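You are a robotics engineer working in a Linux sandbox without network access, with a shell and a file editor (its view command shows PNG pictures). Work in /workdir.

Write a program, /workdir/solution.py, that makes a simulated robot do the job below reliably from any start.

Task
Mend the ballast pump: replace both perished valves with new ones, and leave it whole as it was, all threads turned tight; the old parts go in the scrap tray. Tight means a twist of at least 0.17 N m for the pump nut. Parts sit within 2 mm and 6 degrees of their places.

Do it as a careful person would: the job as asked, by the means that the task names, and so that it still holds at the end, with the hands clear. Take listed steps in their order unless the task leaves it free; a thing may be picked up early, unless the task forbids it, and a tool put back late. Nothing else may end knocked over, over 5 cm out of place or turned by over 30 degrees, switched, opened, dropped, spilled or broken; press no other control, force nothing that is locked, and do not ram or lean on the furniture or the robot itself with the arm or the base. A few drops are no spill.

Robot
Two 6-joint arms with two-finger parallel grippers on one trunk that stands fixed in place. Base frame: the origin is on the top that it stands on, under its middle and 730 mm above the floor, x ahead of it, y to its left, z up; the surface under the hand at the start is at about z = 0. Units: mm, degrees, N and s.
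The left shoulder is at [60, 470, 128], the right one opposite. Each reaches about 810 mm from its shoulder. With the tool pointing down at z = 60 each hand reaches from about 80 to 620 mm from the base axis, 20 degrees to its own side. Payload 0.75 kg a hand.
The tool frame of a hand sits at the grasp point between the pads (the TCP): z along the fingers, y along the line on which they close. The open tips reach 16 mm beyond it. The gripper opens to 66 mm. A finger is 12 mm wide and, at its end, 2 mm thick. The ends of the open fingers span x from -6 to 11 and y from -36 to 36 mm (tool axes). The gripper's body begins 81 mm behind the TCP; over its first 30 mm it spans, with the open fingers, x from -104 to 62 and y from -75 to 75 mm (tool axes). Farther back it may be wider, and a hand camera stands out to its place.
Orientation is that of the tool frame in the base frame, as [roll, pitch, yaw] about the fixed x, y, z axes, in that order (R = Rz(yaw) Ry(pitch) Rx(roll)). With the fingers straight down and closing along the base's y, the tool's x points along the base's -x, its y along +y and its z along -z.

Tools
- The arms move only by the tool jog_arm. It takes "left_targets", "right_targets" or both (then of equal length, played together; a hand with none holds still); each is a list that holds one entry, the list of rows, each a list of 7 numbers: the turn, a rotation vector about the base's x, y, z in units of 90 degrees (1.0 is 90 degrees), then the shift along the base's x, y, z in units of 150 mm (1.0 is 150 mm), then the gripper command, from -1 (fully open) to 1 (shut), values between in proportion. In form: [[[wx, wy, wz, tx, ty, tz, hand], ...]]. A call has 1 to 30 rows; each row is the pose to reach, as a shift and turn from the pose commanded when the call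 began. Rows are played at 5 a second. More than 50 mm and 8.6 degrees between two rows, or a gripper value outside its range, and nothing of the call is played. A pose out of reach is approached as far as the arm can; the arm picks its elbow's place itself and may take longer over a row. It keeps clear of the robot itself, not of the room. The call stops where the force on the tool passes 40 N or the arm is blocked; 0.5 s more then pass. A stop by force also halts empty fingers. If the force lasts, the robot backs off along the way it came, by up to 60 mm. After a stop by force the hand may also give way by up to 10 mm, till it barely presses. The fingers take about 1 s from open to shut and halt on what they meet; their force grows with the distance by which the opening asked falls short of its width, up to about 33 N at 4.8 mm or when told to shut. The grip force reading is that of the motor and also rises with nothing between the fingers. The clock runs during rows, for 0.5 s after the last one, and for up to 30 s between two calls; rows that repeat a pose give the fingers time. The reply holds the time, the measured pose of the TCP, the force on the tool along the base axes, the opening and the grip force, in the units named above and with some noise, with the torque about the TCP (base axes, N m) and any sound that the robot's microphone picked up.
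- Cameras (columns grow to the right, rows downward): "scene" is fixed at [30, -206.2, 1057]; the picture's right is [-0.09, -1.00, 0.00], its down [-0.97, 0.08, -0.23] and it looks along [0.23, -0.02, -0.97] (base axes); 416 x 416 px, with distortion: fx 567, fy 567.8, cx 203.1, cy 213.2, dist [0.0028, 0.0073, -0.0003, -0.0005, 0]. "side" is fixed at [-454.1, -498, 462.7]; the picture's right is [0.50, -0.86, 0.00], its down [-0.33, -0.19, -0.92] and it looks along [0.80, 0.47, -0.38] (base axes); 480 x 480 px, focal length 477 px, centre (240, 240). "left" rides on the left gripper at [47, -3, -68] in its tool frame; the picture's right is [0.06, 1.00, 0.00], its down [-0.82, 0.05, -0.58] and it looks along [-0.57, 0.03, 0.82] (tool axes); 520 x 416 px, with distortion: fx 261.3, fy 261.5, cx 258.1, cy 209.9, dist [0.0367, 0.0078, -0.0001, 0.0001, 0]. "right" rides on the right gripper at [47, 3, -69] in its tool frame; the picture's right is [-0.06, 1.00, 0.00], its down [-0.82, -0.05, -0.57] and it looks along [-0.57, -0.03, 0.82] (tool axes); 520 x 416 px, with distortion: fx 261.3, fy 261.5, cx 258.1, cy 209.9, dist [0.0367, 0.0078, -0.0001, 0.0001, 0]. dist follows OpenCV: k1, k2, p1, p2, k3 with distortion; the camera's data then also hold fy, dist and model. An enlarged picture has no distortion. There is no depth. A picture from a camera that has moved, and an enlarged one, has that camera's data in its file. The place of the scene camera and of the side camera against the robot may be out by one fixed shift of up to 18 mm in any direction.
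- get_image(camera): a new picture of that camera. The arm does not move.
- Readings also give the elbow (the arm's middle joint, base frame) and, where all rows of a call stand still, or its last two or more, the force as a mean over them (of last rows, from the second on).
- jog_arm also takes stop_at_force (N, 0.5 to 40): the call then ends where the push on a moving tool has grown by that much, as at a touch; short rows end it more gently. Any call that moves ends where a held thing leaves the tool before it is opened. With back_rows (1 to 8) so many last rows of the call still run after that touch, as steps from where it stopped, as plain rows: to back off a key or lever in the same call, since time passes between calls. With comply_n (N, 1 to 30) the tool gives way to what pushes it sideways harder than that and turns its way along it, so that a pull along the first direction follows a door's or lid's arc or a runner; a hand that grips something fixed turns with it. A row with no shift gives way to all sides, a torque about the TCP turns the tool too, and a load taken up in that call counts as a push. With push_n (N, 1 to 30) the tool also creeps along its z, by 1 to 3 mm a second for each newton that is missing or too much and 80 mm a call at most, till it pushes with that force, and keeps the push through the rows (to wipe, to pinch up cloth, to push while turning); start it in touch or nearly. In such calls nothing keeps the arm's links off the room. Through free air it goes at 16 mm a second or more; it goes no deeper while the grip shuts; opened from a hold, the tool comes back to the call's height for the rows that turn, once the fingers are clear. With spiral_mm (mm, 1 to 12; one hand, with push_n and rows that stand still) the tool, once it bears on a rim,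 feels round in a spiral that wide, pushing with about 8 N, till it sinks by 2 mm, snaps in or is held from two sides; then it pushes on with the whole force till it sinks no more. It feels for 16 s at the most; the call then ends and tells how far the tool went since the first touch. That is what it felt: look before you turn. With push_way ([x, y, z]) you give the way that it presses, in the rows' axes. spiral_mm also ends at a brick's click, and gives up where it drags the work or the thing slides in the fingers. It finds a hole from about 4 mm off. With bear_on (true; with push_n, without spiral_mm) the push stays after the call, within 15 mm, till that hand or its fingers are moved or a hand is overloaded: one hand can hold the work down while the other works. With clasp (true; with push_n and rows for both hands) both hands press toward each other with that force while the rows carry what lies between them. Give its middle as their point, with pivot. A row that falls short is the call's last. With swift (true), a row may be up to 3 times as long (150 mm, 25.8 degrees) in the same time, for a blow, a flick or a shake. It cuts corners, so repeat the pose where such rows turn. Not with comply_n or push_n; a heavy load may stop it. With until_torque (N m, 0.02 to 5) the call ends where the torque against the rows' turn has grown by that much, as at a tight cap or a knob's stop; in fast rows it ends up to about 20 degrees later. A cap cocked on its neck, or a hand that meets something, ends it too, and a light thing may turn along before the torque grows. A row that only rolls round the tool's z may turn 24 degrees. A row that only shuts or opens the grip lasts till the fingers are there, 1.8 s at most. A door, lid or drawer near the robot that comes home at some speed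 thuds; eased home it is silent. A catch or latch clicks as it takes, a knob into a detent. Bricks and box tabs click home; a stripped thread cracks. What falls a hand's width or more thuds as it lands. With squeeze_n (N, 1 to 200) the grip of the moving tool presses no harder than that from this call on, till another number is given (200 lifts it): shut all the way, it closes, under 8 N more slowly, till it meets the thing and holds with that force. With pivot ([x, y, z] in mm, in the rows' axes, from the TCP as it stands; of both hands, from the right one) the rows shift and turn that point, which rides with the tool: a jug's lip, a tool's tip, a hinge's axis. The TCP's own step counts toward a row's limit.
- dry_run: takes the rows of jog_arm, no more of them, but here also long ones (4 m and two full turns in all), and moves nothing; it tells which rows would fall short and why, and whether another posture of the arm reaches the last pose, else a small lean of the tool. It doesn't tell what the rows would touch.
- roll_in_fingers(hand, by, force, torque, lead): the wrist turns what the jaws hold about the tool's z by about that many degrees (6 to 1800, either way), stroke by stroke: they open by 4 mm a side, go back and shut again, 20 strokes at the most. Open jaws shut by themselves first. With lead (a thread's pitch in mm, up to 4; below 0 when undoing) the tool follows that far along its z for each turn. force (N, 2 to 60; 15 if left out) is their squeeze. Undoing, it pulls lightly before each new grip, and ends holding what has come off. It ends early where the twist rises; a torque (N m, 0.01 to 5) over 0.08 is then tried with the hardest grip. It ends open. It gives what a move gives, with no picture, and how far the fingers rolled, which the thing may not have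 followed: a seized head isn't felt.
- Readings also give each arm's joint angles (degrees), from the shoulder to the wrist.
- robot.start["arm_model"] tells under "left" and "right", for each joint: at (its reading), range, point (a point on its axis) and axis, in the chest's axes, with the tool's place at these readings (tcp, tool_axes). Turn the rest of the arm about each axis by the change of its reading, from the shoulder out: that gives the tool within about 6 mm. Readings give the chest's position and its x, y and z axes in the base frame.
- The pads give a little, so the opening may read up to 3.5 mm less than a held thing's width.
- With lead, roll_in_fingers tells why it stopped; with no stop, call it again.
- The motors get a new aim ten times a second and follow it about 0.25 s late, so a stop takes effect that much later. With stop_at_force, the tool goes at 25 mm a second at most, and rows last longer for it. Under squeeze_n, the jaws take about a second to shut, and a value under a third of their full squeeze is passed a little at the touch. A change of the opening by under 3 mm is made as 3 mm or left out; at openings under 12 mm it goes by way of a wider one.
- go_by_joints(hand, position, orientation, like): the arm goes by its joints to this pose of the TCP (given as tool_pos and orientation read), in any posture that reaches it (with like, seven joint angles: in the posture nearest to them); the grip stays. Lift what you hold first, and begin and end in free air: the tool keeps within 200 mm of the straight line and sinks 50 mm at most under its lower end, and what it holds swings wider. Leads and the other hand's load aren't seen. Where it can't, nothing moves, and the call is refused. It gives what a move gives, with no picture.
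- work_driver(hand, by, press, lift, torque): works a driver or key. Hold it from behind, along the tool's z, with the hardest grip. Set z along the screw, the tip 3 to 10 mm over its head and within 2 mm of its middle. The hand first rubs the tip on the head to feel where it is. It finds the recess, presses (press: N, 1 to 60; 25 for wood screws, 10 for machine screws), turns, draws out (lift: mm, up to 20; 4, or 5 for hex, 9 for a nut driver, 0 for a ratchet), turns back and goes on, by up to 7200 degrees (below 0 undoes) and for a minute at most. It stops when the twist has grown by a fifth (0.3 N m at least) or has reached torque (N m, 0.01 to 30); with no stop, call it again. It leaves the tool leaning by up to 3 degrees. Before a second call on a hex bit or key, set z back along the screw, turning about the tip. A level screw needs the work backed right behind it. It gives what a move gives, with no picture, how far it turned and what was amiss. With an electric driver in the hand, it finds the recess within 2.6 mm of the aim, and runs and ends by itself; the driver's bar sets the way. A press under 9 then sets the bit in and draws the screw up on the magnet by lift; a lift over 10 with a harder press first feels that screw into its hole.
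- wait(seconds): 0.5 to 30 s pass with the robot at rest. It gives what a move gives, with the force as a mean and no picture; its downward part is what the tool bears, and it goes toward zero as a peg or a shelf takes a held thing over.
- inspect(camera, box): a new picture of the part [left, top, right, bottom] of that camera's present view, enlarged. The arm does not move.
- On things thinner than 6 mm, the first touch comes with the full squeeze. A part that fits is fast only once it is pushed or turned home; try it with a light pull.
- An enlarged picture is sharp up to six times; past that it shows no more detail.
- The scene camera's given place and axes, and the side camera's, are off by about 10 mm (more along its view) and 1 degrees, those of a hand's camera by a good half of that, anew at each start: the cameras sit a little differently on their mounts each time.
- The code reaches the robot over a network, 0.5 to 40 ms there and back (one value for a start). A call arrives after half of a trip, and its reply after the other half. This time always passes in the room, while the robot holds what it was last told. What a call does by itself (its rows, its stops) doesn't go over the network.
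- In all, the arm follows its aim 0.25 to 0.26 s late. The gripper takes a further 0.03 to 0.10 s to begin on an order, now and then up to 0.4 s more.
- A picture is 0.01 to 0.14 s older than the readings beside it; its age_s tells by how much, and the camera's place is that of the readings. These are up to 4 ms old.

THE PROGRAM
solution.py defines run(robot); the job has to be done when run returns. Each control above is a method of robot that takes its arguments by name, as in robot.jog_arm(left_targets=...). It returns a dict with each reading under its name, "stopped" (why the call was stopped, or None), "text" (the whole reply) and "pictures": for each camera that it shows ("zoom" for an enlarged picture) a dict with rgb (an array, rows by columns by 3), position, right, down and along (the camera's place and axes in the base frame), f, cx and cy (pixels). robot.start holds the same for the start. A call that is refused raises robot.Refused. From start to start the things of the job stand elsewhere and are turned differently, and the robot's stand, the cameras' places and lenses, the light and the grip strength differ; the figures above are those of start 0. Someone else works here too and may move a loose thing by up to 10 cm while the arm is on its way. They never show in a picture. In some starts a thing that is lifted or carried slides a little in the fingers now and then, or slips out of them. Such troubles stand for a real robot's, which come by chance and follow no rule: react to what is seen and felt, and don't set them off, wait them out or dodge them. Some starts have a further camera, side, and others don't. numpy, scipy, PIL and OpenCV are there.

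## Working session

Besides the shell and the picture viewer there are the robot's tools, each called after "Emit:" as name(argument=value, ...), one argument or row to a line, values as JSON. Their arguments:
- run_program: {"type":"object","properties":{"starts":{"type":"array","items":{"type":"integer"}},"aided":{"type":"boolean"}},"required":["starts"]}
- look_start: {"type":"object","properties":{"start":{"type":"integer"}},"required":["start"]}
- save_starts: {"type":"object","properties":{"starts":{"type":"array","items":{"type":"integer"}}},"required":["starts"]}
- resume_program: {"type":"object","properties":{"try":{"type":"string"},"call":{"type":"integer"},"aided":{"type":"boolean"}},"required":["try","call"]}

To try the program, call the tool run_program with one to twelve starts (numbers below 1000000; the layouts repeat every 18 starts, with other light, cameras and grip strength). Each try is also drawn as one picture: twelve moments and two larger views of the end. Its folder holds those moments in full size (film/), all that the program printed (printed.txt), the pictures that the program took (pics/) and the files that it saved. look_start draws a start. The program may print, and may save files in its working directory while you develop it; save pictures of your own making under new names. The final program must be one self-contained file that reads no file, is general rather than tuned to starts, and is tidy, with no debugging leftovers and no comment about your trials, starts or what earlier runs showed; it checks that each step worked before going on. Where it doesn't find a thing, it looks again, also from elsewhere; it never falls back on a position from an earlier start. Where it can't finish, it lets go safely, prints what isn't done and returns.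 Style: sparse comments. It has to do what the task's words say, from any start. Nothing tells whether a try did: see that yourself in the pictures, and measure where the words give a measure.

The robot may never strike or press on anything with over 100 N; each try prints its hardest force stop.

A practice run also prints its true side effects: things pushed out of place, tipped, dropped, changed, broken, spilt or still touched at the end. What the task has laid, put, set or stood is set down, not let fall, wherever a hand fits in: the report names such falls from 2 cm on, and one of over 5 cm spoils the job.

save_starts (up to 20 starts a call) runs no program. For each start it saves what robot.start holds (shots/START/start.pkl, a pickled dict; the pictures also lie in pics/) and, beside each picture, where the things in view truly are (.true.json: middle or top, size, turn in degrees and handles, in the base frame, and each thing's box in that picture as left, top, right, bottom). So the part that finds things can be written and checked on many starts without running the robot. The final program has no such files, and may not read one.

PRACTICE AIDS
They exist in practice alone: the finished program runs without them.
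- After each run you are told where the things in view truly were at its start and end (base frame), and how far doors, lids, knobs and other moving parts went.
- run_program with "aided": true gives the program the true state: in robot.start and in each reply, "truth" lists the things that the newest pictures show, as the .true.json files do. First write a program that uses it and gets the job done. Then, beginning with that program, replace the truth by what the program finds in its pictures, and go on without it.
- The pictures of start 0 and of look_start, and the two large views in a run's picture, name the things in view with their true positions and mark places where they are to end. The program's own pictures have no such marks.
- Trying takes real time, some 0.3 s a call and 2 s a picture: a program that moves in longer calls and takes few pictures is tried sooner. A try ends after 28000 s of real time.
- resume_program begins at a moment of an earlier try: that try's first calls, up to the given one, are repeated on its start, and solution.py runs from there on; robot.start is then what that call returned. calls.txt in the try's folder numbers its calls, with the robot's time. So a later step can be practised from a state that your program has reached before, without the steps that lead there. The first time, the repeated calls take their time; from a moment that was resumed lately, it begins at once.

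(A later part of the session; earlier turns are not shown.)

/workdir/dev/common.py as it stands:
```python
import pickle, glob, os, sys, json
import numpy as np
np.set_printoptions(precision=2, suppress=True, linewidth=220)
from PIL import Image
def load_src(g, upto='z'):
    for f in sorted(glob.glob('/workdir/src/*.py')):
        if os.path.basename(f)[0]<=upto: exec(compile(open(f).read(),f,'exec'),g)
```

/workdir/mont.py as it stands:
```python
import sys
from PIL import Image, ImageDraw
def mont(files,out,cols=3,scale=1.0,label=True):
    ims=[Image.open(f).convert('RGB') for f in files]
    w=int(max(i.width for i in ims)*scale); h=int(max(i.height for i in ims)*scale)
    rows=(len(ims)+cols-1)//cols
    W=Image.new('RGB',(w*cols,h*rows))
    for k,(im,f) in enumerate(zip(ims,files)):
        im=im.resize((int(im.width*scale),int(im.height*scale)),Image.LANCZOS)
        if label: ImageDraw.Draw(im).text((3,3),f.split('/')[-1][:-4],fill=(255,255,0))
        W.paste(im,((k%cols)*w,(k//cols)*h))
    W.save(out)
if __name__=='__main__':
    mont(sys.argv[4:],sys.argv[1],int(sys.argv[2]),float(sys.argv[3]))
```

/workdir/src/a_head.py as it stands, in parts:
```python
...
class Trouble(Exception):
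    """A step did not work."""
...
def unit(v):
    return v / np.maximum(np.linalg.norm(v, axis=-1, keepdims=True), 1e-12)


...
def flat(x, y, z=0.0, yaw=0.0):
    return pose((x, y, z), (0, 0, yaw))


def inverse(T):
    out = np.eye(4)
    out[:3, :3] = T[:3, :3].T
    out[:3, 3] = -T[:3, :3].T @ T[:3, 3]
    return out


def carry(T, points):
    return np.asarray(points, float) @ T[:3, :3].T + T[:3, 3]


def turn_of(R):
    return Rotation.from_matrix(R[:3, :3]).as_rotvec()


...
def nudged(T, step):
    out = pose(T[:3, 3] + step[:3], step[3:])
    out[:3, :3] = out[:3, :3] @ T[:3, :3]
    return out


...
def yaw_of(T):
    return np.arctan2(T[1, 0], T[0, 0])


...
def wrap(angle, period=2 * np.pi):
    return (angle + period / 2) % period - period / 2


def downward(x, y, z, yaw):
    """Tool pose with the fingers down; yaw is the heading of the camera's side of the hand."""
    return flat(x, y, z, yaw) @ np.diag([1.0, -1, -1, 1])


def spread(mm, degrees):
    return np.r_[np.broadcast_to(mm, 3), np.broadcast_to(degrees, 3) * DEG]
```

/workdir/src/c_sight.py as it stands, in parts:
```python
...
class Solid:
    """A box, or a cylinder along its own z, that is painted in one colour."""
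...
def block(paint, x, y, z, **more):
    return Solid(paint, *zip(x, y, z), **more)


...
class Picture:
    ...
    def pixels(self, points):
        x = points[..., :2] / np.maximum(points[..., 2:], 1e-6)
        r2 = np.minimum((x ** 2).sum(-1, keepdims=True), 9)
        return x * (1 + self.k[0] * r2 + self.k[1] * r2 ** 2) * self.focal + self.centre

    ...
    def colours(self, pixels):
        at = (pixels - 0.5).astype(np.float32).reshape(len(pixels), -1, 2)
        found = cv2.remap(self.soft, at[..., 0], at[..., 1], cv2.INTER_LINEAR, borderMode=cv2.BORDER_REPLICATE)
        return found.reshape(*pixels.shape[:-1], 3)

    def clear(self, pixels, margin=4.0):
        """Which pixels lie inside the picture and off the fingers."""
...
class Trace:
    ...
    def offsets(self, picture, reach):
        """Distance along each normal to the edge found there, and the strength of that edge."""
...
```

```bash
cd /workdir; cat > src/b_arm.py <<'EOF'


# ---------------------------------------------------------------- the arm

JOINTS = [0, 1, 3, 4, 5, 6]
FRICTION = np.array([0.2, 1.08, 0.45, 0.15, 0.2, 0.2]) * DEG
OPEN = 66.0


class Arm:
    """One arm, moved along straight lines with the joints' friction allowed for."""

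    def __init__(self, robot, side):
        self.robot, self.side = robot, side
        model = robot.start["arm_model"][side]
        axes = np.array(robot.start["chest axes"], float).T
        chest = pose(robot.start["chest position"], turn_of(axes))
        self.points = carry(chest, np.array(model["point"])[JOINTS])
        self.axes = unit(np.array(model["axis"], float)[JOINTS]) @ chest[:3, :3].T
        self.rest = np.array(model["at"], float)[JOINTS] * DEG
        self.limits = np.array(model["range"], float)[JOINTS] * DEG
        self.tool = chest @ pose(model["tcp"], turn_of(np.array(model["tool_axes"], float).T))
        self.offsets = np.zeros(6)
        self.band = np.zeros(6)
        self.opening = OPEN
        self.read(robot.start)

    def chain(self, q):
        T, columns = np.eye(4), []
        for point, axis, angle in zip(self.points, self.axes, q - self.rest):
            columns.append((carry(T, point), T[:3, :3] @ axis))
            link = pose(turn=axis * angle)
            link[:3, 3] = point - link[:3, :3] @ point
            T = T @ link
        T = T @ self.tool
        points, axes = map(np.array, zip(*columns))
        return T, np.c_[np.cross(axes, T[:3, 3] - points), axes].T

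    def solve(self, T, q):
        for _ in range(30):
            now, slope = self.chain(q)
            step = np.linalg.lstsq(slope, gap(now, T), rcond=None)[0]
            q = q + step * min(1, 0.4 / max(abs(step).max(), 1e-9))
            if abs(step).max() < 1e-5:
                return q
        raise Trouble("a pose is out of reach")

    def read(self, reply):
        def value(name):
            return np.array(reply[f"{self.side}_{name}"], float)

        q = value("joint angles")[JOINTS] * DEG
        told = pose(value("tool_pos"), Rotation.from_euler("xyz", value("orientation"), degrees=True).as_rotvec())
        now, slope = self.chain(q)
        weight = 1 / spread(0.08, 0.05)
        rows = np.vstack([slope * weight[:, None], np.eye(6) / (0.05 * DEG)])
        self.q = q + np.linalg.lstsq(rows, np.r_[gap(now, told) * weight, np.zeros(6)], rcond=None)[0]
        self.force, self.moment = value("wrist_force"), value("moment")
        self.width, self.squeeze = float(value("width")), float(value("gripper_force"))
        self.reply = reply

    @property
    def pose(self):
        return self.chain(self.q + self.offsets)[0]

    def line(self, target, step, start=None):
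        """Joint angles along the straight way to target; the wrist rolls the way that its range allows."""
        q = self.q + self.offsets if start is None else start
        start = self.chain(q)[0]
        heading = [np.arctan2(*(T[:2, 3] - self.points[0, :2])[::-1]) for T in (start, target)]
        swing = wrap(heading[1] - heading[0])
        sense = np.sign(self.chain(q)[1][5, 5])
        roll = wrap(q[5] + sense * (yaw_of(target) - yaw_of(start) - swing)) - q[5]
        spin = sense * roll + swing
        rest = gap(nudged(start, np.r_[0, 0, 0, 0, 0, spin]), target)
        n = int(max(1, np.ceil(np.linalg.norm(rest[:3]) / step),
                    np.ceil((abs(spin) + np.linalg.norm(rest[3:])) / (7 * DEG))))
        way = []
        for share in np.arange(1, n + 1) / n:
            q = self.solve(nudged(nudged(start, np.r_[0, 0, 0, 0, 0, spin * share]), rest * share), q)
            way.append(q)
        return way

    def reaches(self, target, margin=6 * DEG):
        try:
            q = self.line(target, 80)[-1] - self.offsets
        except Trouble:
            return False
        return bool(((q > self.limits[:, 0] + margin) & (q < self.limits[:, 1] - margin)).all())

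    def play(self, way, hold=2, **options):
        """Follow joint angles; each joint is led by its friction in the direction that it moves."""
        aim = start = self.q - self.band * FRICTION
        origin = self.chain(start)[0]
        band, last, rows = self.band.copy(), self.q, []
        for q in way:
            q = np.clip(q - self.offsets, self.limits[:, 0] + 2 * DEG, self.limits[:, 1] - 2 * DEG)
            moves = abs(q - last) > 0.03 * DEG
            band, last = np.where(moves, -np.sign(q - last), band), np.where(moves, q, last)
            aim = last - band * FRICTION
            step = gap(origin, self.chain(aim)[0])
            rows.append([*(step[3:] / (90 * DEG)), *(step[:3] / 150)])
        before = self.q
        stopped = self.jog(rows + rows[-1:] * hold, **options)
        if stopped:
            self.band = np.where(abs(self.q - before) > 0.3 * DEG, band, self.band)
        else:
            drift = np.clip(self.band + (self.q - before - aim + start) / FRICTION, -1, 1)
            self.band = np.where(abs(self.q - before) > 1.0 * DEG, band, drift)
        return stopped

    def jog(self, rows, **options):
        grip = 1 - 2 * self.opening / OPEN
        rows = [[float(v) for v in (*row, grip)] for row in rows]
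        self.read(self.robot.jog_arm(**{f"{self.side}_targets": [rows]}, **options))
        return self.reply["stopped"]

    def move(self, *targets, step=30.0, hold=2, **options):
        way = []
        for target in targets:
            way += self.line(target, step, way[-1] if way else None)
        while way:
            part, way = way[:26], way[26:]
            stopped = self.play(part, 0 if way else hold, **options)
            if stopped:
                return stopped
        return None

    def settle(self, target, within=0.5, tries=6):
        """Move in free air until the tool is within so many mm sideways."""
        for _ in range(tries):
            miss = gap(self.pose, target)
            if (np.hypot(*miss[:2]) < within and abs(miss[2]) < 2.5 * within
                    and np.linalg.norm(miss[3:]) < max(within, 0.5) * DEG):
                return True
            if self.move(target):
                return False
        return False

    def grip(self, opening, **options):
        self.opening = float(np.clip(opening, 0, OPEN))
        self.jog([np.zeros(6)] * 3, **options)
        return self.width
EOF
cat > src/d_shapes.py <<'EOF'


# ---------------------------------------------------------------- what things look like

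PAINTS = {
    "mat": (-0.42, -0.13, -0.11), "wood": (-0.35, 0.17, -0.25), "black": (-1.2, 0.02, -0.06),
    "green": (-0.8, -0.55, -0.25), "white": (0, 0.03, -0.03), "steel": (-0.2, 0, -0.02),
    "brass": (-0.25, 0.08, -0.28), "hole": (-1.3, 0, 0), "motor": (-0.48, 0.02, -0.03),
}
SHINY = ("steel", "brass")


def colour_step(inside, outside):
    """Weights that turn the change of tint across an edge into 1, and the weight of any brightness step."""
    change = np.subtract(PAINTS[outside], PAINTS[inside])
    if {inside, outside} == {"steel", "white"}:
        return np.zeros(3), 3.0
    weighted = change * (0.15, 1, 1)
    return weighted / (weighted @ change), 0.0


ALONG_X = pose(turn=(0, np.pi / 2, 0))
STUDS = (-45.0, 45.0)
BASE = [block("wood", (-33.6, 81.2), (-65.3, 65.3), (0, 8)),
        block("black", (-22.2, 22.2), (-55.7, 55.7), (8, 45), bevel=1.5),
        rod("motor", 0, 0, 18, (20, 80), at=pose((0, 0, 26)) @ ALONG_X, traced=False)]
PLATE = [block("green", (-21, 21), (-55, 55), (0, 14), bevel=2.5)]
HEAD = [block("white", (-21, 21), (-55, 55), (0, 22), bevel=2.5)] + [
    rod("brass", 0, y, 5, (-39, -21), at=pose((0, 0, 11)) @ ALONG_X, traced=False) for y in (-17.5, 17.5)]
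BAR = [block("steel", (-10, 10), (-55, 55), (0, 9), bevel=1, traced=False)]
NUT = [rod("brass", 0, 0, 12.15, (0, 11))]


def moved(shape, T):
    out = []
    for solid in shape:
        twin = Solid.__new__(Solid)
        twin.__dict__.update(solid.__dict__, at=T @ solid.at)
        out.append(twin)
    return out


def finger_edges(width):
    """For each finger, the corners of its outline as the hand camera sees it, in tool axes."""
    y = width / 2 - 0.12
    corners = np.array([(15.5, y + 17.9, -20), (8.3, y + 1.8, 16), (8.3, y, 16), (-1.6, y, 16), (-19.8, y + 5.1, -34)])
    return [corners * (1, -1, 1), corners]


def finger_wedges(mount, width):
    wedges = []
    for corners in finger_edges(width):
        seen = carry(inverse(mount), corners)
        planes = unit(np.cross(seen[:-1], seen[1:]))
        wedges.append(planes * -np.sign(planes @ seen.mean(0))[:, None])
    return wedges


def fit_mount(views, nominal):
    """The hand camera's pose on the tool, from pictures of the fingers at several openings."""
    def outline(picture, width, mount):
        points, normals = [], []
        for sign, corners in zip((-1, 1), finger_edges(width)):
            for k, n in ((0, 30), (2, 8), (3, 30)):
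                share = np.linspace(0.06, 0.94, n)[:, None] + np.array([0, 0.01])[:, None, None]
                at, ahead = picture.pixels(carry(inverse(mount), corners[k] + share * (corners[k + 1] - corners[k])))
                points.append(at)
                normals.append(unit(ahead - at)[:, ::-1] * (-sign, sign))
        return np.vstack(points), np.vstack(normals)

    def darkness(picture, at, normal, offsets):
        return picture.colours(at[:, None] + offsets[:, None] * normal[:, None]).mean(-1)

    slack = spread(6, 0.5)
    error = np.zeros(6)
    for reach in (45, 30, 16, 8, 4, 2, 2):
        found = []
        for picture, width in views:
            at, normal = outline(picture, width, nudged(nominal, error))
            steps = np.arange(-2 * reach - 6, 2 * reach + 7) / 2
            grey = darkness(picture, at, normal, steps)
            rise = np.log(grey[:, 10:-2] + 8) - np.log(grey[:, 2:-10] + 8)
            best, rows = rise.argmax(1), np.arange(len(at))
            window = grey[rows[:, None], best[:, None] + np.arange(1, 12)]
            share = (window - window[:, :1]) / np.maximum(window[:, -1:] - window[:, :1], 1)
            offset = steps[best + 6] + 2.75 - np.clip(share, 0, 1).sum(1) / 2
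            ok = (rise.max(1) > 0.3) & picture.clear(at + offset[:, None] * normal, 5)
            found.append((at + offset[:, None] * normal, normal, ok))

        def misses(e):
            return np.concatenate([((outline(p, w, nudged(nominal, e))[0] - edge) * normal).sum(1)[ok]
                                   for (p, w), (edge, normal, ok) in zip(views, found)])

        for scale in (2.0, 1.0, 0.4, 0.2):
            miss = misses(error)
            slope = np.stack([misses(error + d) - miss for d in np.eye(6) * 1e-4], 1) / 1e-4
            w = 4 / (1 + (miss / (scale * reach)) ** 2) ** 2
            error = error - np.linalg.solve((slope.T * w) @ slope + np.diag(slack ** -2.0),
                                            (slope.T * w) @ miss + error / slack ** 2)
    return nudged(nominal, error), (abs(misses(error)) < 0.7).sum() / (136 * len(views))
EOF
cat > dev/lab.py <<'EOF'


import pickle, time
np.set_printoptions(precision=2, suppress=True, linewidth=200)
S6=np.array([1,1,1,DEG,DEG,DEG])
class Lab:
    def __init__(s,robot):
        s.robot=robot; s.arm=Arm(robot,'right'); s.log=[]; s.obs=[]; s.mount=None
        s.parts=dict(plate=(PLATE,flat(0,0,45)),head=(HEAD,flat(0,0,59)),bar=(BAR,flat(0,0,81)),n0=(NUT,flat(0,-45,90)),n1=(NUT,flat(0,45,90)))
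    def shape(s): return BASE+[x for sh,T in s.parts.values() for x in moved(sh,T)]
    def snap(s,tag='',box=None,cam='right'):
        r=s.robot.get_image(camera=cam) if box is None else s.robot.inspect(camera=cam,box=box)
        d=r['pictures'][cam if box is None else 'zoom']; p=Picture(d); s.truth=r.get('truth')
        if s.mount is not None: p.wedges=finger_wedges(s.mount,s.arm.width)
        s.log.append(dict(tag=tag,pic=d,q=s.arm.q,T=s.arm.pose,width=s.arm.width,mount=s.mount,truth=s.truth,pump=getattr(s,'pump',None),parts=list(s.parts)))
        return p
    def save(s): pickle.dump(dict(log=s.log,state=dict(mount=s.mount,offsets=s.arm.offsets,pump=s.pump,parts=list(s.parts),opening=s.arm.opening,band=s.arm.band,start={k:v for k,v in s.robot.start.items() if k in('arm_model','chest axes','chest position')})),open('log.pkl','wb'))
    def load(s,run):
        st=pickle.load(open(f'/workdir/runs/{run}/log.pkl','rb'))['state']
        s.mount=st['mount']; s.arm.offsets=st['offsets']; s.pump=st['pump']; s.arm.opening=st['opening']; s.arm.band=st['band']
        s.parts={k:v for k,v in s.parts.items() if k in st['parts']}
    def show(s,t=''):
        a=s.arm; T=inverse(s.pump)@a.pose
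        print(t,'p',T[:3,3],'tilt',T[:2,2]/DEG,'yaw %.1f'%(yaw_of(T)/DEG),'F',a.force,'M',a.moment,'w',a.width,a.squeeze,'t',a.reply.get('time'),a.reply['stopped'] or '')
    def see(s,tag='',reach=8,slack=spread(3,1)):
        p=s.snap(tag); cam=s.arm.pose@s.mount
        f=Fit(p,s.shape(),inverse(cam)@s.pump,slack,reach=reach)
        new=cam@f.pose; print('see',tag,'share %.2f'%f.share,f.count,'moved',gap(s.pump,new)/S6)
        s.pump=new; s.obs.append((s.arm.q,f.pose,f.information)); return f
    def calibrate(s):
        a=s.arm; x=np.r_[a.offsets,s.pump[0,3],s.pump[1,3],yaw_of(s.pump)]
        def res(x):
            r=[x[:6]/(np.array([1,.5,.5,2,2,3])*DEG)]
            for q,P,info in s.obs:
                r.append(six(inverse(a.chain(q+x[:6])[0]@s.mount@P)@flat(x[6],x[7],0,x[8]))/spread(.6,.15))
            return np.concatenate(r)
        for _ in range(4):
            r=res(x); Jm=np.stack([res(x+d)-r for d in np.eye(9)*1e-5],1)/1e-5; x=x-np.linalg.lstsq(Jm,r,rcond=None)[0]
        a.offsets=x[:6]; s.pump=flat(x[6],x[7],0,x[8]); print('calib',x[:6]/DEG,x[6:8],x[8]/DEG,'rms',np.sqrt((res(x)[6:]**2).mean()))
    def at(s,x,y,z,yaw): return s.pump@downward(x,y,z,yaw*DEG)
    def begin(s):
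        a=s.arm; P=[t for t in s.robot.start['truth'] if t['name']=='valve plate'][0]['centre']; s.pump=flat(P[0],P[1])
        nominal=inverse(a.pose)@Picture(s.robot.start['pictures']['right']).given
        a.move(downward(*a.pose[:2,3],300,np.pi),s.at(-30,-60,300,180))
        views=[(s.snap('f'),a.width)]
        for w in (40,17): a.grip(w); views.append((s.snap('f'),a.width))
        a.grip(66)
        s.mount,ok=fit_mount(views,nominal); print('mount',gap(nominal,s.mount)/S6,ok)
        s.see('c0',36,spread(20,5)); s.calibrate()
        for x,y,z,yaw in((0,0,215,150),(0,0,215,200),(0,20,190,270)):
            a.move(s.at(x,y,z,yaw)); s.see('c',12,spread(10,3)); s.calibrate()
EOF
cat > dev/e3.py <<'EOF'
def run(robot):
    s=Lab(robot); a=s.arm
    try:
        s.begin()
        a.opening=38
        for z in (135,122):
            T=s.at(0,-45,z,-120); a.move(T); s.show('moved')
            for i in range(3): a.move(T); s.show('again')
            s.see('over')
        a.move(s.at(0,-45,108,-120),step=4); s.show('down'); a.settle(s.at(0,-45,108,-120)); s.show('settled'); s.see('down')
        a.grip(0); s.show('grip'); s.see('grip')
        for i in range(4):
            a.read(robot.roll_in_fingers(hand='right',by=-720,force=25,lead=-1)); print(a.reply['text'].split('chest')[0].split('right_elbow')[1], a.reply['text'][:200].split('time')[0], a.reply['text'].split('chest axes')[1]); s.show('rolled'); s.snap('rolled')
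            print([t['foot_top_z'] for t in s.truth if t['name']=='pump nut'])
    finally: s.save()
EOF
cat > mk.sh <<'EOF'
#!/bin/bash
cd /workdir; cat src/[a-d]_*.py dev/lab.py dev/$1.py > solution.py; python3 -c "import ast;ast.parse(open('solution.py').read())"
EOF
chmod +x mk.sh; ./mk.sh e3; cd dev; cat > t_mount.py <<'EOF'
from common import *
load_src(globals(),'d')
import time
M0=pose([47.03,3.01,-66.99],[-0.46967,-0.49799,1.57418])
for d in sorted(glob.glob('/workdir/runs/005_*')):
    L=pickle.load(open(d+'/log.pkl','rb'))
    views=[(Picture(l['r']['pictures']['right']),l['state']['right_width']) for l in L[1:] if l['r']['pictures'] and l['tag'] in('g-0.2','g0.5','g-1')]
    t=time.time(); M,ok=fit_mount(views,M0); M1,ok1=fit_mount(views[2:],M0);print(gap(M0,M)/[1,1,1,DEG,DEG,DEG],round(ok,2),gap(M,M1)/[1,1,1,DEG,DEG,DEG],round(time.time()-t,2))
EOF
python3 t_mount.py
```

```text
[-1.14  0.56  3.64  0.43 -0.54 -0.26] 0.97 [-0.04  0.18  0.05  0.08  0.    0.05] 0.25
[-9.35  0.39  3.2  -0.57 -0.04 -0.43] 0.94 [ 0.01  0.09 -0.03  0.05  0.    0.02] 0.24
[-8.1   5.19  2.32  0.01 -0.62  0.76] 0.95 [-0.1  -0.02  0.12 -0.01  0.03 -0.02] 0.25
[ 10.61  -2.7  -10.38   0.06  -0.06   0.6 ] 0.95 [ 0.08  0.17  0.07  0.05 -0.06  0.05] 0.25
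[ 0.35  0.06  4.42 -0.09  0.73  0.34] 0.98 [-0.01  0.17 -0.02  0.08 -0.    0.05] 0.24
[  9.52  -5.15 -10.57  -0.41   0.22   0.88] 0.98 [ 0.01  0.24 -0.02  0.09 -0.    0.06] 0.24
[-4.91  8.95 -2.53 -0.25 -0.19  0.05] 0.87 [ 0.03  0.02 -0.03 -0.   -0.02 -0.  ] 0.24
[ 0.69 -1.31 -9.16 -0.02 -0.05  0.13] 0.92 [-0.07  0.11  0.13  0.06  0.    0.01] 0.25
```

Emit:
run_program(
  starts=[1],
  aided=true,
)

```text
start 1: the program ran to its end; ended at 302 s after 36 calls; force stops 0; side effects: none; picture: runs/006_start1/film.png
truly, at the start (base frame, mm): new valve middle [330.0, -65.0, 12.0], turned 74.0 degrees; new valve middle [228.0, -6.0, 12.0], turned 23.0 degrees; valve plate middle [220.0, -100.0, 52.0], turned -90.0 degrees; pump head middle [211.0, -100.0, 70.0], turned -90.0 degrees; clamp bar middle [220.0, -100.0, 86.0], turned -90.0 degrees; pump nut middle [220.0, -55.0, 96.0], turned -90.0 degrees; pump nut middle [220.0, -145.0, 96.0], turned -90.0 degrees; scrap tray top [234.0, -320.0, 4.0], turned 149.0 degrees; leaflet middle [539.0, 320.0, 133.0], turned -90.0 degrees; large gear middle [240.0, 446.0, 38.0], turned -90.0 degrees; leaflet middle [552.0, -261.0, 133.0], turned -93.0 degrees; large gear middle [240.0, 524.0, 38.0], turned -90.0 degrees; gear holder middle [240.0, 485.0, 10.0], turned -90.0 degrees; bar rest middle [360.0, 310.0, 7.0], turned -90.0 degrees; bearing bar middle [360.0, 290.0, 17.0], turned -90.0 degrees; scrap tray middle [234.0, -320.0, 11.0], turned -31.0 degrees
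truly, at the end (base frame, mm): new valve middle [330.0, -65.0, 12.0], turned 74.0 degrees; new valve middle [228.0, -6.0, 12.0], turned 23.0 degrees; valve plate middle [220.0, -100.0, 52.0], turned -90.0 degrees; pump head middle [211.0, -100.0, 70.0], turned -90.0 degrees; clamp bar middle [220.0, -100.0, 86.0], turned -90.0 degrees; pump nut middle [220.0, -55.0, 96.0], turned -90.0 degrees; pump nut middle [220.0, -145.0, 102.0], turned 3.0 degrees; scrap tray middle [234.0, -320.0, 11.0], turned -31.0 degrees; leaflet middle [539.0, 320.0, 133.0], turned -90.0 degrees; gearbox nut middle [207.0, 95.0, 7.0], turned -90.0 degrees; drive joint middle [275.0, 95.0, 15.0], turned -90.0 degrees; gearbox nut middle [145.0, 95.0, 7.0], turned -90.0 degrees; large gear middle [240.0, 446.0, 38.0], turned -90.0 degrees; large gear middle [240.0, 524.0, 38.0], turned -90.0 degrees; drive joint middle [330.0, 95.0, 15.0], turned -90.0 degrees; gear holder middle [240.0, 485.0, 10.0], turned -90.0 degrees
96 132.58] tilt [-0.37 -0.39] yaw -120.0 F [0.1 1.1 2.5] M [-0.14 -0.01 -0.02] w 37.6 0.1 t 19.4 
again p [  0.91 -43.62 138.45] tilt [0.42 0.29] yaw -120.1 F [ 1.2  2.3 -2.6] M [-0.16  0.11  0.  ] w 37.6 0.1 t 20.6 
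again p [  0.37 -45.76 133.13] tilt [-0.12 -0.05] yaw -120.1 F [-2.1 -1.7  0.8] M [ 0.07  0.01 -0.03] w 37.6 0.2 t 21.7 
see over share 0.92 208 moved [-1.76 -0.75  0.3   0.05  0.    0.23]
moved p [ -0.42 -45.78 120.49] tilt [ 0.06 -0.28] yaw -119.6 F [0.7 0.8 3.2] M [-0.21  0.03 -0.03] w 37.6 0.1 t 22.8 
again p [  0.43 -44.39 125.24] tilt [0.19 0.45] yaw -120.0 F [ 0.7  1.4 -4. ] M [-0.1  -0.02  0.03] w 37.6 0.0 t 24.0 
again p [  0.21 -44.54 120.79] tilt [ 0.26 -0.09] yaw -119.9 F [-0.5 -1.3  0.9] M [ 0.06 -0.02 -0.04] w 37.6 0.1 t 25.1 
again p [  0.74 -44.28 124.94] tilt [0.4 0.3] yaw -119.9 F [-0.2  0.4 -4.2] M [ 0.08 -0.04 -0.04] w 37.6 0.0 t 26.2 
see over share 0.89 196 moved [ 0.44 -0.18 -0.14  0.02 -0.07 -0.05]
down p [ -0.1  -44.83 108.48] tilt [-0.23  0.14] yaw -119.8 F [-0.5  0.5  3. ] M [-0.17  0.02  0.01] w 37.6 0.0 t 28.2 
settled p [ -0.1  -44.83 108.48] tilt [-0.23  0.14] yaw -119.8 F [-0.5  0.5  3. ] M [-0.17  0.02  0.01] w 37.6 0.0 t 28.2 
see down share 0.86 194 moved [-0.58  0.09 -0.12  0.01  0.05  0.14]
grip p [  0.19 -44.9  107.84] tilt [-0.33  0.27] yaw -120.1 F [-0.2  1.5  6.5] M [-0.1   0.24  0.03] w 23.1 33.1 t 29.9 
see grip share 0.90 169 moved [ 0.25 -0.05  0.18  0.22  0.08 -0.06]
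: [95.1, -394.9, 421.9]
  : [[1.0, 0.0, 0.0], [0.0, 1.0, 0.0], [0.0, 0.0, 1.0]]
fingers rolled: -451.0
strokes: 6
rolled p [ -0.14 -44.05 112.55] tilt [-0.15 -0.97] yaw 28.1 F [0.2 0.2 1.2] M [-0.11  0.01  0.  ] w 56.3 0.1 t 96.1 
[[90.0, 103.0], [91.0, 104.0]]
: [95.1, -394.9, 421.9]
  : [[1.0, 0.0, 0.0], [0.0, 1.0, 0.0], [0.0, 0.0, 1.0]]
fingers rolled: -720.0
strokes: 5
rolled p [ -0.16 -43.97 113.74] tilt [ 0.02 -1.2 ] yaw 35.4 F [0.1 0.8 0.4] M [-0.14 -0.04  0.01] w 66.0 0.2 t 172.9 
[[90.0, 103.0], [93.0, 106.0]]
: [95.1, -394.9, 421.9]
  : [[1.0, 0.0, 0.0], [0.0, 1.0, 0.0], [0.0, 0.0, 1.0]]
fingers rolled: -720.0
strokes: 5
rolled p [  0.67 -43.56 114.31] tilt [ 0.11 -1.04] yaw 33.8 F [1.2 2.8 1.6] M [-0.16 -0.02  0.  ] w 37.2 0.1 t 238.1 
[[90.0, 103.0], [95.0, 108.0]]
: [95.2, -395.0, 423.0]
  : [[1.0, 0.0, 0.0], [0.0, 1.0, 0.0], [0.0, 0.0, 1.0]]
fingers rolled: -720.0
strokes: 5
rolled p [ -0.68 -44.59 115.25] tilt [-0.28 -1.22] yaw 33.1 F [0.6 2.4 0.6] M [-0.14  0.04  0.03] w 36.4 0.0 t 301.9 
[[90.0, 103.0], [96.0, 109.0]]
```

```bash
cd /workdir; head -14 runs/006_start1/printed.txt; cat runs/006_start1/calls.txt | tail -14 | tr '\n' ';'; python3 mont.py pics/m.png 3 1 $(ls runs/006_start1/pics/*right.png | tail -n 8 | sed -n '1p;3,7p')
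```

```text
mount [-9.03  0.15  2.98 -0.55 -0.12 -0.52] 0.9313725490196079
see c0 share 0.84 124 moved [ 4.97  9.65  6.15  0.87 -1.33  1.3 ]
calib [ 0.    0.43  0.37  0.91  0.53 -0.08] [214.54 -94.93] 1.5705288712685597 rms 0.06615773428309162
see c share 0.95 194 moved [ 0.25 -1.42 -0.37  0.11  0.1   0.2 ]
calib [0.   0.38 0.38 0.87 0.63 0.48] [215.04 -96.62] 1.1102327313769973 rms 0.5238334779092192
see c share 0.88 174 moved [ 0.65 -0.08 -0.22  0.01 -0.07  0.03]
calib [0.   0.35 0.39 0.89 0.65 0.77] [215.11 -96.82] 0.831119871454631 rms 0.47330982954887224
see c share 0.92 136 moved [-0.07  1.14 -0.14  0.4  -0.02  0.11]
calib [0.   0.35 0.4  0.87 0.73 0.76] [215.03 -97.18] 0.8692076738349499 rms 0.739522117834186
moved p [  1.94 -43.36 143.22] tilt [1.56 0.66] yaw -120.0 F [ 1.9  5.6 -0.4] M [ 0.12 -0.06  0.02] w 37.6 0.1 t 18.3 
again p [ -0.29 -45.96 132.58] tilt [-0.37 -0.39] yaw -120.0 F [0.1 1.1 2.5] M [-0.14 -0.01 -0.02] w 37.6 0.1 t 19.4 
again p [  0.91 -43.62 138.45] tilt [0.42 0.29] yaw -120.1 F [ 1.2  2.3 -2.6] M [-0.16  0.11  0.  ] w 37.6 0.1 t 20.6 
again p [  0.37 -45.76 133.13] tilt [-0.12 -0.05] yaw -120.1 F [-2.1 -1.7  0.8] M [ 0.07  0.01 -0.03] w 37.6 0.2 t 21.7 
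see over share 0.92 208 moved [-1.76 -0.75  0.3   0.05  0.    0.23]
23 26.2 s jog_arm;24 26.2 s get_image;25 28.2 s jog_arm;26 28.2 s get_image;27 29.9 s jog_arm;28 29.9 s get_image;29 96.1 s roll_in_fingers;30 96.1 s get_image;31 172.9 s roll_in_fingers;32 172.9 s get_image;33 238.1 s roll_in_fingers;34 238.1 s get_image;35 301.9 s roll_in_fingers;36 301.9 s get_image;
```

View /workdir/pics/m.png

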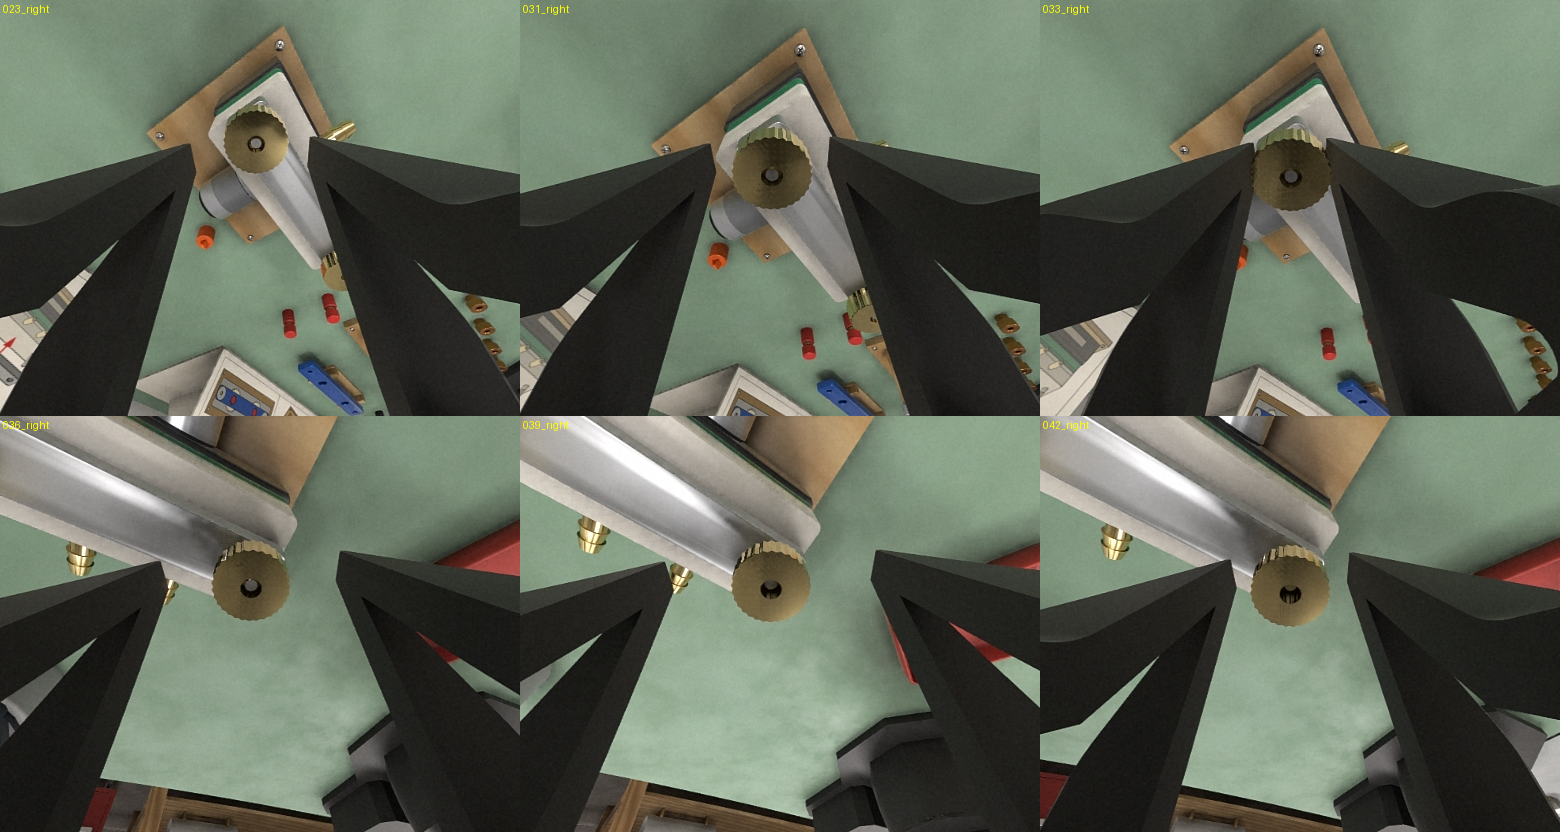

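```bash
cd /workdir; cat > dev/e4.py <<'EOF'
def run(robot):
    a=Arm(robot,'right'); out=[]
    P=[t for t in robot.start['truth'] if t['name']=='valve plate'][0]['centre']
    cmd=a.chain(a.q)[0]; qc=a.q.copy()
    def go(q,tag,hold=2):
        nonlocal cmd,qc
        n=int(max(1,np.ceil(abs(q-qc).max()/(4*DEG)))) if tag!='roll' else int(np.ceil(abs(q-qc).max()/(23*DEG)))
        rows=[]
        for i in range(1,n+1):
            g=gap(cmd,a.chain(qc+(q-qc)*i/n)[0]); rows.append([*(g[3:]/90/DEG),*(g[:3]/150)])
        a.jog(rows+rows[-1:]*hold); qc=q.copy(); cmd=a.chain(q)[0]
        out.append((tag,qc/DEG,a.q/DEG,a.force,a.moment))
    for T in (downward(*a.pose[:2,3],300,np.pi),downward(P[0]-30,P[1]-20,250,np.pi),downward(P[0]-30,P[1]-20,160,-120*DEG)):
        go(a.solve(T,qc),'go')
    q0=qc.copy(); amp=np.array([.8,2.4,1.4,.8,.8,.8])*DEG
    for j in range(6):
        for k in (1,2,3,4,3,2,1,0,-1,-2,-3,-4,-3,-2,-1,0):
            go(q0+np.eye(6)[j]*amp*k/4,'j%d'%j,1)
    for r in (60,120,165,120,60,0,-60,-120,-165,-120,-60,0):
        q=q0.copy(); q[5]=r*DEG; go(q,'roll')
    pickle.dump(out,open('log.pkl','wb'))
EOF
./mk.sh e4
```

```text
(no output)
```

Emit:
run_program(
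  starts=[1,3,12],
  aided=true,
)

```text
start 1: the program ran to its end; ended at 115 s after 111 calls; force stops 0; side effects: none; picture: runs/007_start1/film.png
truly, at the start (base frame, mm): new valve middle [330.0, -65.0, 12.0], turned 74.0 degrees; new valve middle [228.0, -6.0, 12.0], turned 23.0 degrees; valve plate middle [220.0, -100.0, 52.0], turned -90.0 degrees; pump head middle [211.0, -100.0, 70.0], turned -90.0 degrees; clamp bar middle [220.0, -100.0, 86.0], turned -90.0 degrees; pump nut middle [220.0, -55.0, 96.0], turned -90.0 degrees; pump nut middle [220.0, -145.0, 96.0], turned -90.0 degrees; scrap tray top [234.0, -320.0, 4.0], turned 149.0 degrees; leaflet middle [539.0, 320.0, 133.0], turned -90.0 degrees; large gear middle [240.0, 446.0, 38.0], turned -90.0 degrees; leaflet middle [552.0, -261.0, 133.0], turned -93.0 degrees; large gear middle [240.0, 524.0, 38.0], turned -90.0 degrees; gear holder middle [240.0, 485.0, 10.0], turned -90.0 degrees; bar rest middle [360.0, 310.0, 7.0], turned -90.0 degrees; bearing bar middle [360.0, 290.0, 17.0], turned -90.0 degrees; scrap tray middle [234.0, -320.0, 11.0], turned -31.0 degrees
truly, at the end (base frame, mm): new valve middle [330.0, -65.0, 12.0], turned 74.0 degrees; new valve middle [228.0, -6.0, 12.0], turned 23.0 degrees; valve plate middle [220.0, -100.0, 52.0], turned -90.0 degrees; pump head middle [211.0, -100.0, 70.0], turned -90.0 degrees; clamp bar middle [220.0, -100.0, 86.0], turned -90.0 degrees; pump nut middle [220.0, -55.0, 96.0], turned -90.0 degrees; pump nut middle [220.0, -145.0, 96.0], turned -90.0 degrees; scrap tray middle [234.0, -320.0, 11.0], turned -31.0 degrees; leaflet middle [539.0, 320.0, 133.0], turned -90.0 degrees; gearbox nut middle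 [207.0, 95.0, 7.0], turned -90.0 degrees; gearbox nut middle [145.0, 95.0, 7.0], turned -90.0 degrees; drive joint middle [275.0, 95.0, 15.0], turned -90.0 degrees; large gear middle [240.0, 446.0, 38.0], turned -90.0 degrees; large gear middle [240.0, 524.0, 38.0], turned -90.0 degrees; gear holder middle [240.0, 485.0, 10.0], turned -90.0 degrees; drive joint middle [330.0, 95.0, 15.0], turned -90.0 degrees

start 3: the program ran to its end; ended at 116 s after 111 calls; force stops 0; side effects: none; picture: runs/007_start3/film.png
truly, at the start (base frame, mm): new valve middle [314.0, 11.0, 12.0], turned 38.0 degrees; new valve middle [20.0, -153.0, 12.0], turned 155.0 degrees; valve plate middle [220.0, -100.0, 52.0], turned -90.0 degrees; pump head middle [212.0, -100.0, 70.0], turned -90.0 degrees; clamp bar middle [220.0, -100.0, 86.0], turned -90.0 degrees; pump nut middle [220.0, -55.0, 96.0], turned -90.0 degrees; pump nut middle [220.0, -145.0, 96.0], turned -90.0 degrees; scrap tray top [286.0, -325.0, 4.0], turned 106.0 degrees; scrap tray middle [286.0, -325.0, 11.0], turned -74.0 degrees; leaflet middle [539.0, 320.0, 133.0], turned -90.0 degrees; large gear middle [240.0, 446.0, 38.0], turned -90.0 degrees; large gear middle [240.0, 524.0, 38.0], turned -90.0 degrees; gear holder middle [240.0, 485.0, 10.0], turned -90.0 degrees; bearing bar middle [360.0, 290.0, 17.0], turned -90.0 degrees; bar rest middle [360.0, 310.0, 7.0], turned -90.0 degrees; beacon mast middle [272.0, -607.0, 31.0], turned -90.0 degrees
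truly, at the end (base frame, mm): new valve middle [314.0, 11.0, 12.0], turned 38.0 degrees; new valve middle [20.0, -153.0, 12.0], turned 155.0 degrees; valve plate middle [220.0, -100.0, 52.0], turned -90.0 degrees; pump head middle [212.0, -100.0, 70.0], turned -90.0 degrees; clamp bar middle [220.0, -100.0, 86.0], turned -90.0 degrees; pump nut middle [220.0, -55.0, 96.0], turned -90.0 degrees; pump nut middle [220.0, -145.0, 96.0], turned -90.0 degrees; scrap tray top [286.0, -325.0, 4.0], turned 106.0 degrees; gearbox nut middle [207.0, 95.0, 7.0], turned -90.0 degrees; gearbox nut middle [145.0, 95.0, 7.0], turned -90.0 degrees; scrap tray middle [286.0, -325.0, 11.0], turned -74.0 degrees; drive joint middle [275.0, 95.0, 15.0], turned -90.0 degrees; leaflet middle [539.0, 320.0, 133.0], turned -90.0 degrees; drive joint middle [330.0, 95.0, 15.0], turned -90.0 degrees; large gear middle [240.0, 446.0, 38.0], turned -90.0 degrees; leaflet middle [492.0, -128.0, 133.0], turned -99.0 degrees

start 12: the program ran to its end; ended at 114 s after 111 calls; force stops 0; side effects: none; picture: runs/007_start12/film.png
truly, at the start (base frame, mm): new valve middle [190.0, -140.0, 12.0], turned -37.0 degrees; new valve middle [216.0, -46.0, 12.0], turned -177.0 degrees; valve plate middle [320.0, -100.0, 52.0], turned -90.0 degrees; pump head middle [311.0, -100.0, 70.0], turned -90.0 degrees; clamp bar middle [320.0, -100.0, 86.0], turned -90.0 degrees; pump nut middle [320.0, -55.0, 96.0], turned -90.0 degrees; pump nut middle [320.0, -145.0, 96.0], turned -90.0 degrees; scrap tray top [351.0, -317.0, 4.0], turned 67.0 degrees; large gear middle [340.0, 446.0, 38.0], turned -90.0 degrees; large gear middle [340.0, 524.0, 38.0], turned -90.0 degrees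; gear holder middle [340.0, 485.0, 10.0], turned -90.0 degrees; scrap tray middle [351.0, -317.0, 11.0], turned -113.0 degrees; bar rest middle [460.0, 310.0, 7.0], turned -90.0 degrees; bearing bar middle [460.0, 290.0, 17.0], turned -90.0 degrees; bronze bush middle [235.0, 350.0, 8.0], turned -90.0 degrees; leaflet middle [639.0, 320.0, 133.0], turned -90.0 degrees
truly, at the end (base frame, mm): new valve middle [190.0, -140.0, 12.0], turned -37.0 degrees; new valve middle [216.0, -46.0, 12.0], turned -177.0 degrees; valve plate middle [320.0, -100.0, 52.0], turned -90.0 degrees; pump head middle [311.0, -100.0, 70.0], turned -90.0 degrees; clamp bar middle [320.0, -100.0, 86.0], turned -90.0 degrees; pump nut middle [320.0, -55.0, 96.0], turned -90.0 degrees; pump nut middle [320.0, -145.0, 96.0], turned -90.0 degrees; scrap tray top [351.0, -317.0, 4.0], turned 67.0 degrees; large gear middle [340.0, 446.0, 38.0], turned -90.0 degrees; large gear middle [340.0, 524.0, 38.0], turned -90.0 degrees; gear holder middle [340.0, 485.0, 10.0], turned -90.0 degrees; scrap tray middle [351.0, -317.0, 11.0], turned -113.0 degrees; gearbox nut middle [307.0, 95.0, 7.0], turned -90.0 degrees; gearbox nut middle [245.0, 95.0, 7.0], turned -90.0 degrees; drive joint middle [375.0, 95.0, 15.0], turned -90.0 degrees; drive joint middle [430.0, 95.0, 15.0], turned -90.0 degrees
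```

```bash
cd /workdir; cat > dev/an3.py <<'EOF'
from common import *
np.set_printoptions(precision=2, suppress=True, linewidth=220)
for n,d in enumerate(sorted(glob.glob('/workdir/runs/007_*'))):
    o=pickle.load(open(d+'/log.pkl','rb')); print(d)
    for j in range(6):
        r=[x for x in o if x[0]=='j%d'%j]; lag=np.array([x[2]-x[1] for x in r]); q=np.array([x[2] for x in r])
        print(j,lag[:,j],'others ptp',np.ptp(q,axis=0))
    if n<2:
      for x in o:
        if x[0]=='roll': print('%5.0f'%x[1][5],x[2]-x[1],x[3],x[4])
EOF
cd dev; python3 an3.py
```

```text
/workdir/runs/007_start1
0 [-0.   -0.12 -0.15 -0.25 -0.02  0.18  0.13  0.16  0.19  0.36  0.31  0.38  0.17 -0.02 -0.17 -0.06] others ptp [1.01 0.13 0.26 0.27 0.15 0.55]
1 [-0.68 -0.95 -0.94 -0.87 -0.23  0.36  0.97  1.21  1.23  1.28  1.25  1.27  0.66  0.05 -0.56 -0.68] others ptp [0.11 2.73 0.17 0.33 0.25 0.29]
2 [-0.05  0.04  0.03 -0.04  0.3   0.61  0.61  0.62  0.61  0.62  0.7   0.58  0.21  0.27 -0.07  0.23] others ptp [0.11 0.24 2.19 0.17 0.32 0.22]
3 [-0.13 -0.21 -0.1  -0.3  -0.1   0.09  0.28  0.39  0.1   0.29 -0.09  0.11 -0.08  0.03 -0.13 -0.33] others ptp [0.07 0.08 0.11 1.19 0.22 0.29]
4 [-0.35 -0.32 -0.52 -0.52 -0.29 -0.09  0.05  0.25 -0.17  0.02  0.07  0.27  0.01 -0.22 -0.42 -0.62] others ptp [0.02 0.06 0.08 0.35 0.94 0.04]
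5 [-0.07 -0.1  -0.31  0.    0.2   0.4   0.14  0.34  0.09  0.29  0.04  0.24  0.04 -0.16 -0.11 -0.31] others ptp [0.07 0.08 0.11 0.17 0.53 1.37]
   60 [ 0.38 -0.2   0.36 -0.76  0.08  0.51] [-0.1  0.4  1.5] [-0.2   0.08  0.03]
  120 [ 0.46  0.16 -0.36 -0.83  1.17  0.6 ] [-0.5 -4.7 -1.7] [ 0.14 -0.03  0.  ]
  165 [ 0.36  0.48 -0.79 -0.41  1.79  0.01] [-2.9 -7.1 -2.5] [ 0.14 -0.13  0.03]
  120 [ 0.58  0.51 -0.84 -1.03  1.63  1.18] [ 0.4 -1.5  0.5] [-0.15  0.09 -0.03]
   60 [ 0.55  0.52 -0.22 -0.84  0.46  1.01] [0.4 3.9 0.8] [-0.01  0.   -0.04]
    0 [ 0.07  0.47  0.1   0.    0.07 -0.08] [1.1 4.3 0.9] [-0.13 -0.01  0.  ]
  -60 [-0.22  0.47  0.13  0.72  0.3  -0.4 ] [ 0.2  0.4 -0.9] [ 0.02 -0.08  0.02]
 -120 [-0.29  0.5  -0.7   0.68  1.58 -0.28] [-1.4 -6.  -1.2] [ 0.19 -0.01 -0.03]
 -165 [-0.04  0.5  -0.9   0.11  1.97  0.4 ] [-0.5 -3.1 -0.6] [0.03 0.01 0.01]
 -120 [-0.17  0.54 -0.95  0.66  1.97 -0.57] [-1.3 -2.2  0.8] [-0.17  0.01  0.03]
  -60 [-0.3   0.51 -0.37  0.79  0.69 -0.8 ] [0.7 3.7 1.5] [-0.14  0.04  0.05]
    0 [-0.18  0.53  0.03  0.31  0.14 -0.39] [2.4 4.5 2. ] [-0.16  0.1   0.02]
/workdir/runs/007_start12
0 [-0.28 -0.41 -0.45 -0.23 -0.05  0.08 -0.06 -0.1   0.08  0.14  0.   -0.03 -0.23 -0.42 -0.37 -0.29] others ptp [1.4  0.15 0.3  0.32 0.36 0.31]
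1 [-0.54 -0.64 -0.59 -0.6   0.02  0.64  1.21  1.7   1.57  1.6   1.47  1.53  0.92  0.31 -0.29 -0.56] others ptp [0.05 2.73 0.28 0.25 0.21 0.27]
2 [ 0.25  0.25  0.24  0.17  0.54  0.86  0.84  0.82  0.73  0.97  0.74  0.68  0.32  0.14  0.12 -0.16] others ptp [0.06 0.34 2.32 0.38 0.25 0.13]
3 [ 0.32  0.12  0.32  0.12  0.32  0.52  0.61  0.8   0.2   0.4   0.6   0.4   0.2   0.19 -0.01  0.4 ] others ptp [0.05 0.11 0.43 1.32 0.13 0.29]
4 [-0.37 -0.28 -0.45 -0.64 -0.48 -0.26 -0.06  0.14  0.34  0.11  0.29 -0.2  -0.39 -0.26 -0.39 -0.47] others ptp [0.06 0.11 0.14 0.21 1.15 0.1 ]
5 [-0.37 -0.57 -0.37 -0.22 -0.02 -0.17  0.03 -0.02  0.14 -0.06  0.14  0.04 -0.16 -0.36 -0.36 -0.57] others ptp [0.03 0.1  0.05 0.12 0.41 1.34]
   60 [ 0.05  0.18  0.35 -0.38 -0.1  -0.11] [-1.1 -2.  -1.3] [ 0.01 -0.05  0.01]
  120 [ 0.38  0.13  0.08 -0.88  0.62  0.5 ] [-3.1 -6.6 -2.9] [ 0.24 -0.13  0.  ]
  165 [ 0.38  0.49 -0.37 -0.58  1.18 -0.08] [-2.1 -2.6 -1.1] [-0.02 -0.05  0.05]
  120 [ 0.37  0.48 -0.36 -0.64  0.91  0.92] [0.7 0.7 1.9] [-0.16  0.16 -0.03]
   60 [ 0.36  0.49  0.15 -0.66  0.1   0.72] [3.  4.9 1.5] [-0.18  0.09 -0.03]
    0 [-0.01  0.46  0.22  0.31 -0.06  0.01] [3.1 4.9 2.9] [-0.15  0.15 -0.05]
  -60 [-0.19  0.45  0.24  0.64  0.06 -0.16] [-1.4 -1.5 -1.8] [ 0.21 -0.15 -0.05]
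 -120 [-0.19  0.59 -0.53  0.58  1.43 -0.11] [-4.8 -7.3 -2. ] [ 0.16 -0.16  0.  ]
 -165 [-0.09  0.64 -0.61 -0.12  1.56  0.2 ] [-1.  -3.3  0.3] [-0.03  0.03 -0.03]
 -120 [-0.16  0.64 -0.62  0.42  1.62 -0.43] [-4.3 -7.  -2.3] [ 0.17 -0.16  0.02]
  -60 [-0.27  0.65 -0.58  0.8   0.91 -0.71] [3.5 3.1 1.7] [-0.17  0.11  0.05]
    0 [-0.22  0.65  0.05  0.31  0.   -0.19] [3.4 4.9 2.1] [-0.16  0.17 -0.02]
/workdir/runs/007_start3
0 [-0.17 -0.17 -0.12 -0.23 -0.05 -0.06  0.01 -0.09 -0.14  0.06 -0.02 -0.06 -0.26 -0.22 -0.17 -0.1 ] others ptp [1.43 0.11 0.33 0.22 0.35 0.43]
1 [-0.42 -0.53 -0.67 -0.76 -0.16  0.46  1.04  1.39  1.44  1.41  1.42  1.53  0.92  0.32 -0.3  -0.7 ] others ptp [0.17 2.56 0.17 0.33 0.44 0.24]
2 [ 0.51  0.34  0.34  0.21  0.53  0.84  0.7   0.86  1.23  1.23  1.35  1.15  0.79  0.45  0.16 -0.08] others ptp [0.17 0.33 1.86 0.28 0.61 0.21]
3 [ 0.1  -0.1  -0.29  0.25  0.31  0.51  0.22  0.42  0.41  0.6   0.3   0.5   0.3   0.1  -0.1   0.11] others ptp [0.1  0.11 0.12 1.35 0.3  0.3 ]
4 [-0.34 -0.54 -0.08 -0.28 -0.08  0.12  0.24  0.08  0.28  0.39 -0.04  0.16 -0.04 -0.24 -0.45 -0.46] others ptp [0.07 0.09 0.11 0.2  1.17 0.12]
5 [-0.28  0.03 -0.17 -0.37 -0.16  0.03  0.23 -0.07  0.13  0.04  0.24  0.04 -0.16 -0.27 -0.47 -0.47] others ptp [0.04 0.11 0.22 0.07 0.46 1.2 ]
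```

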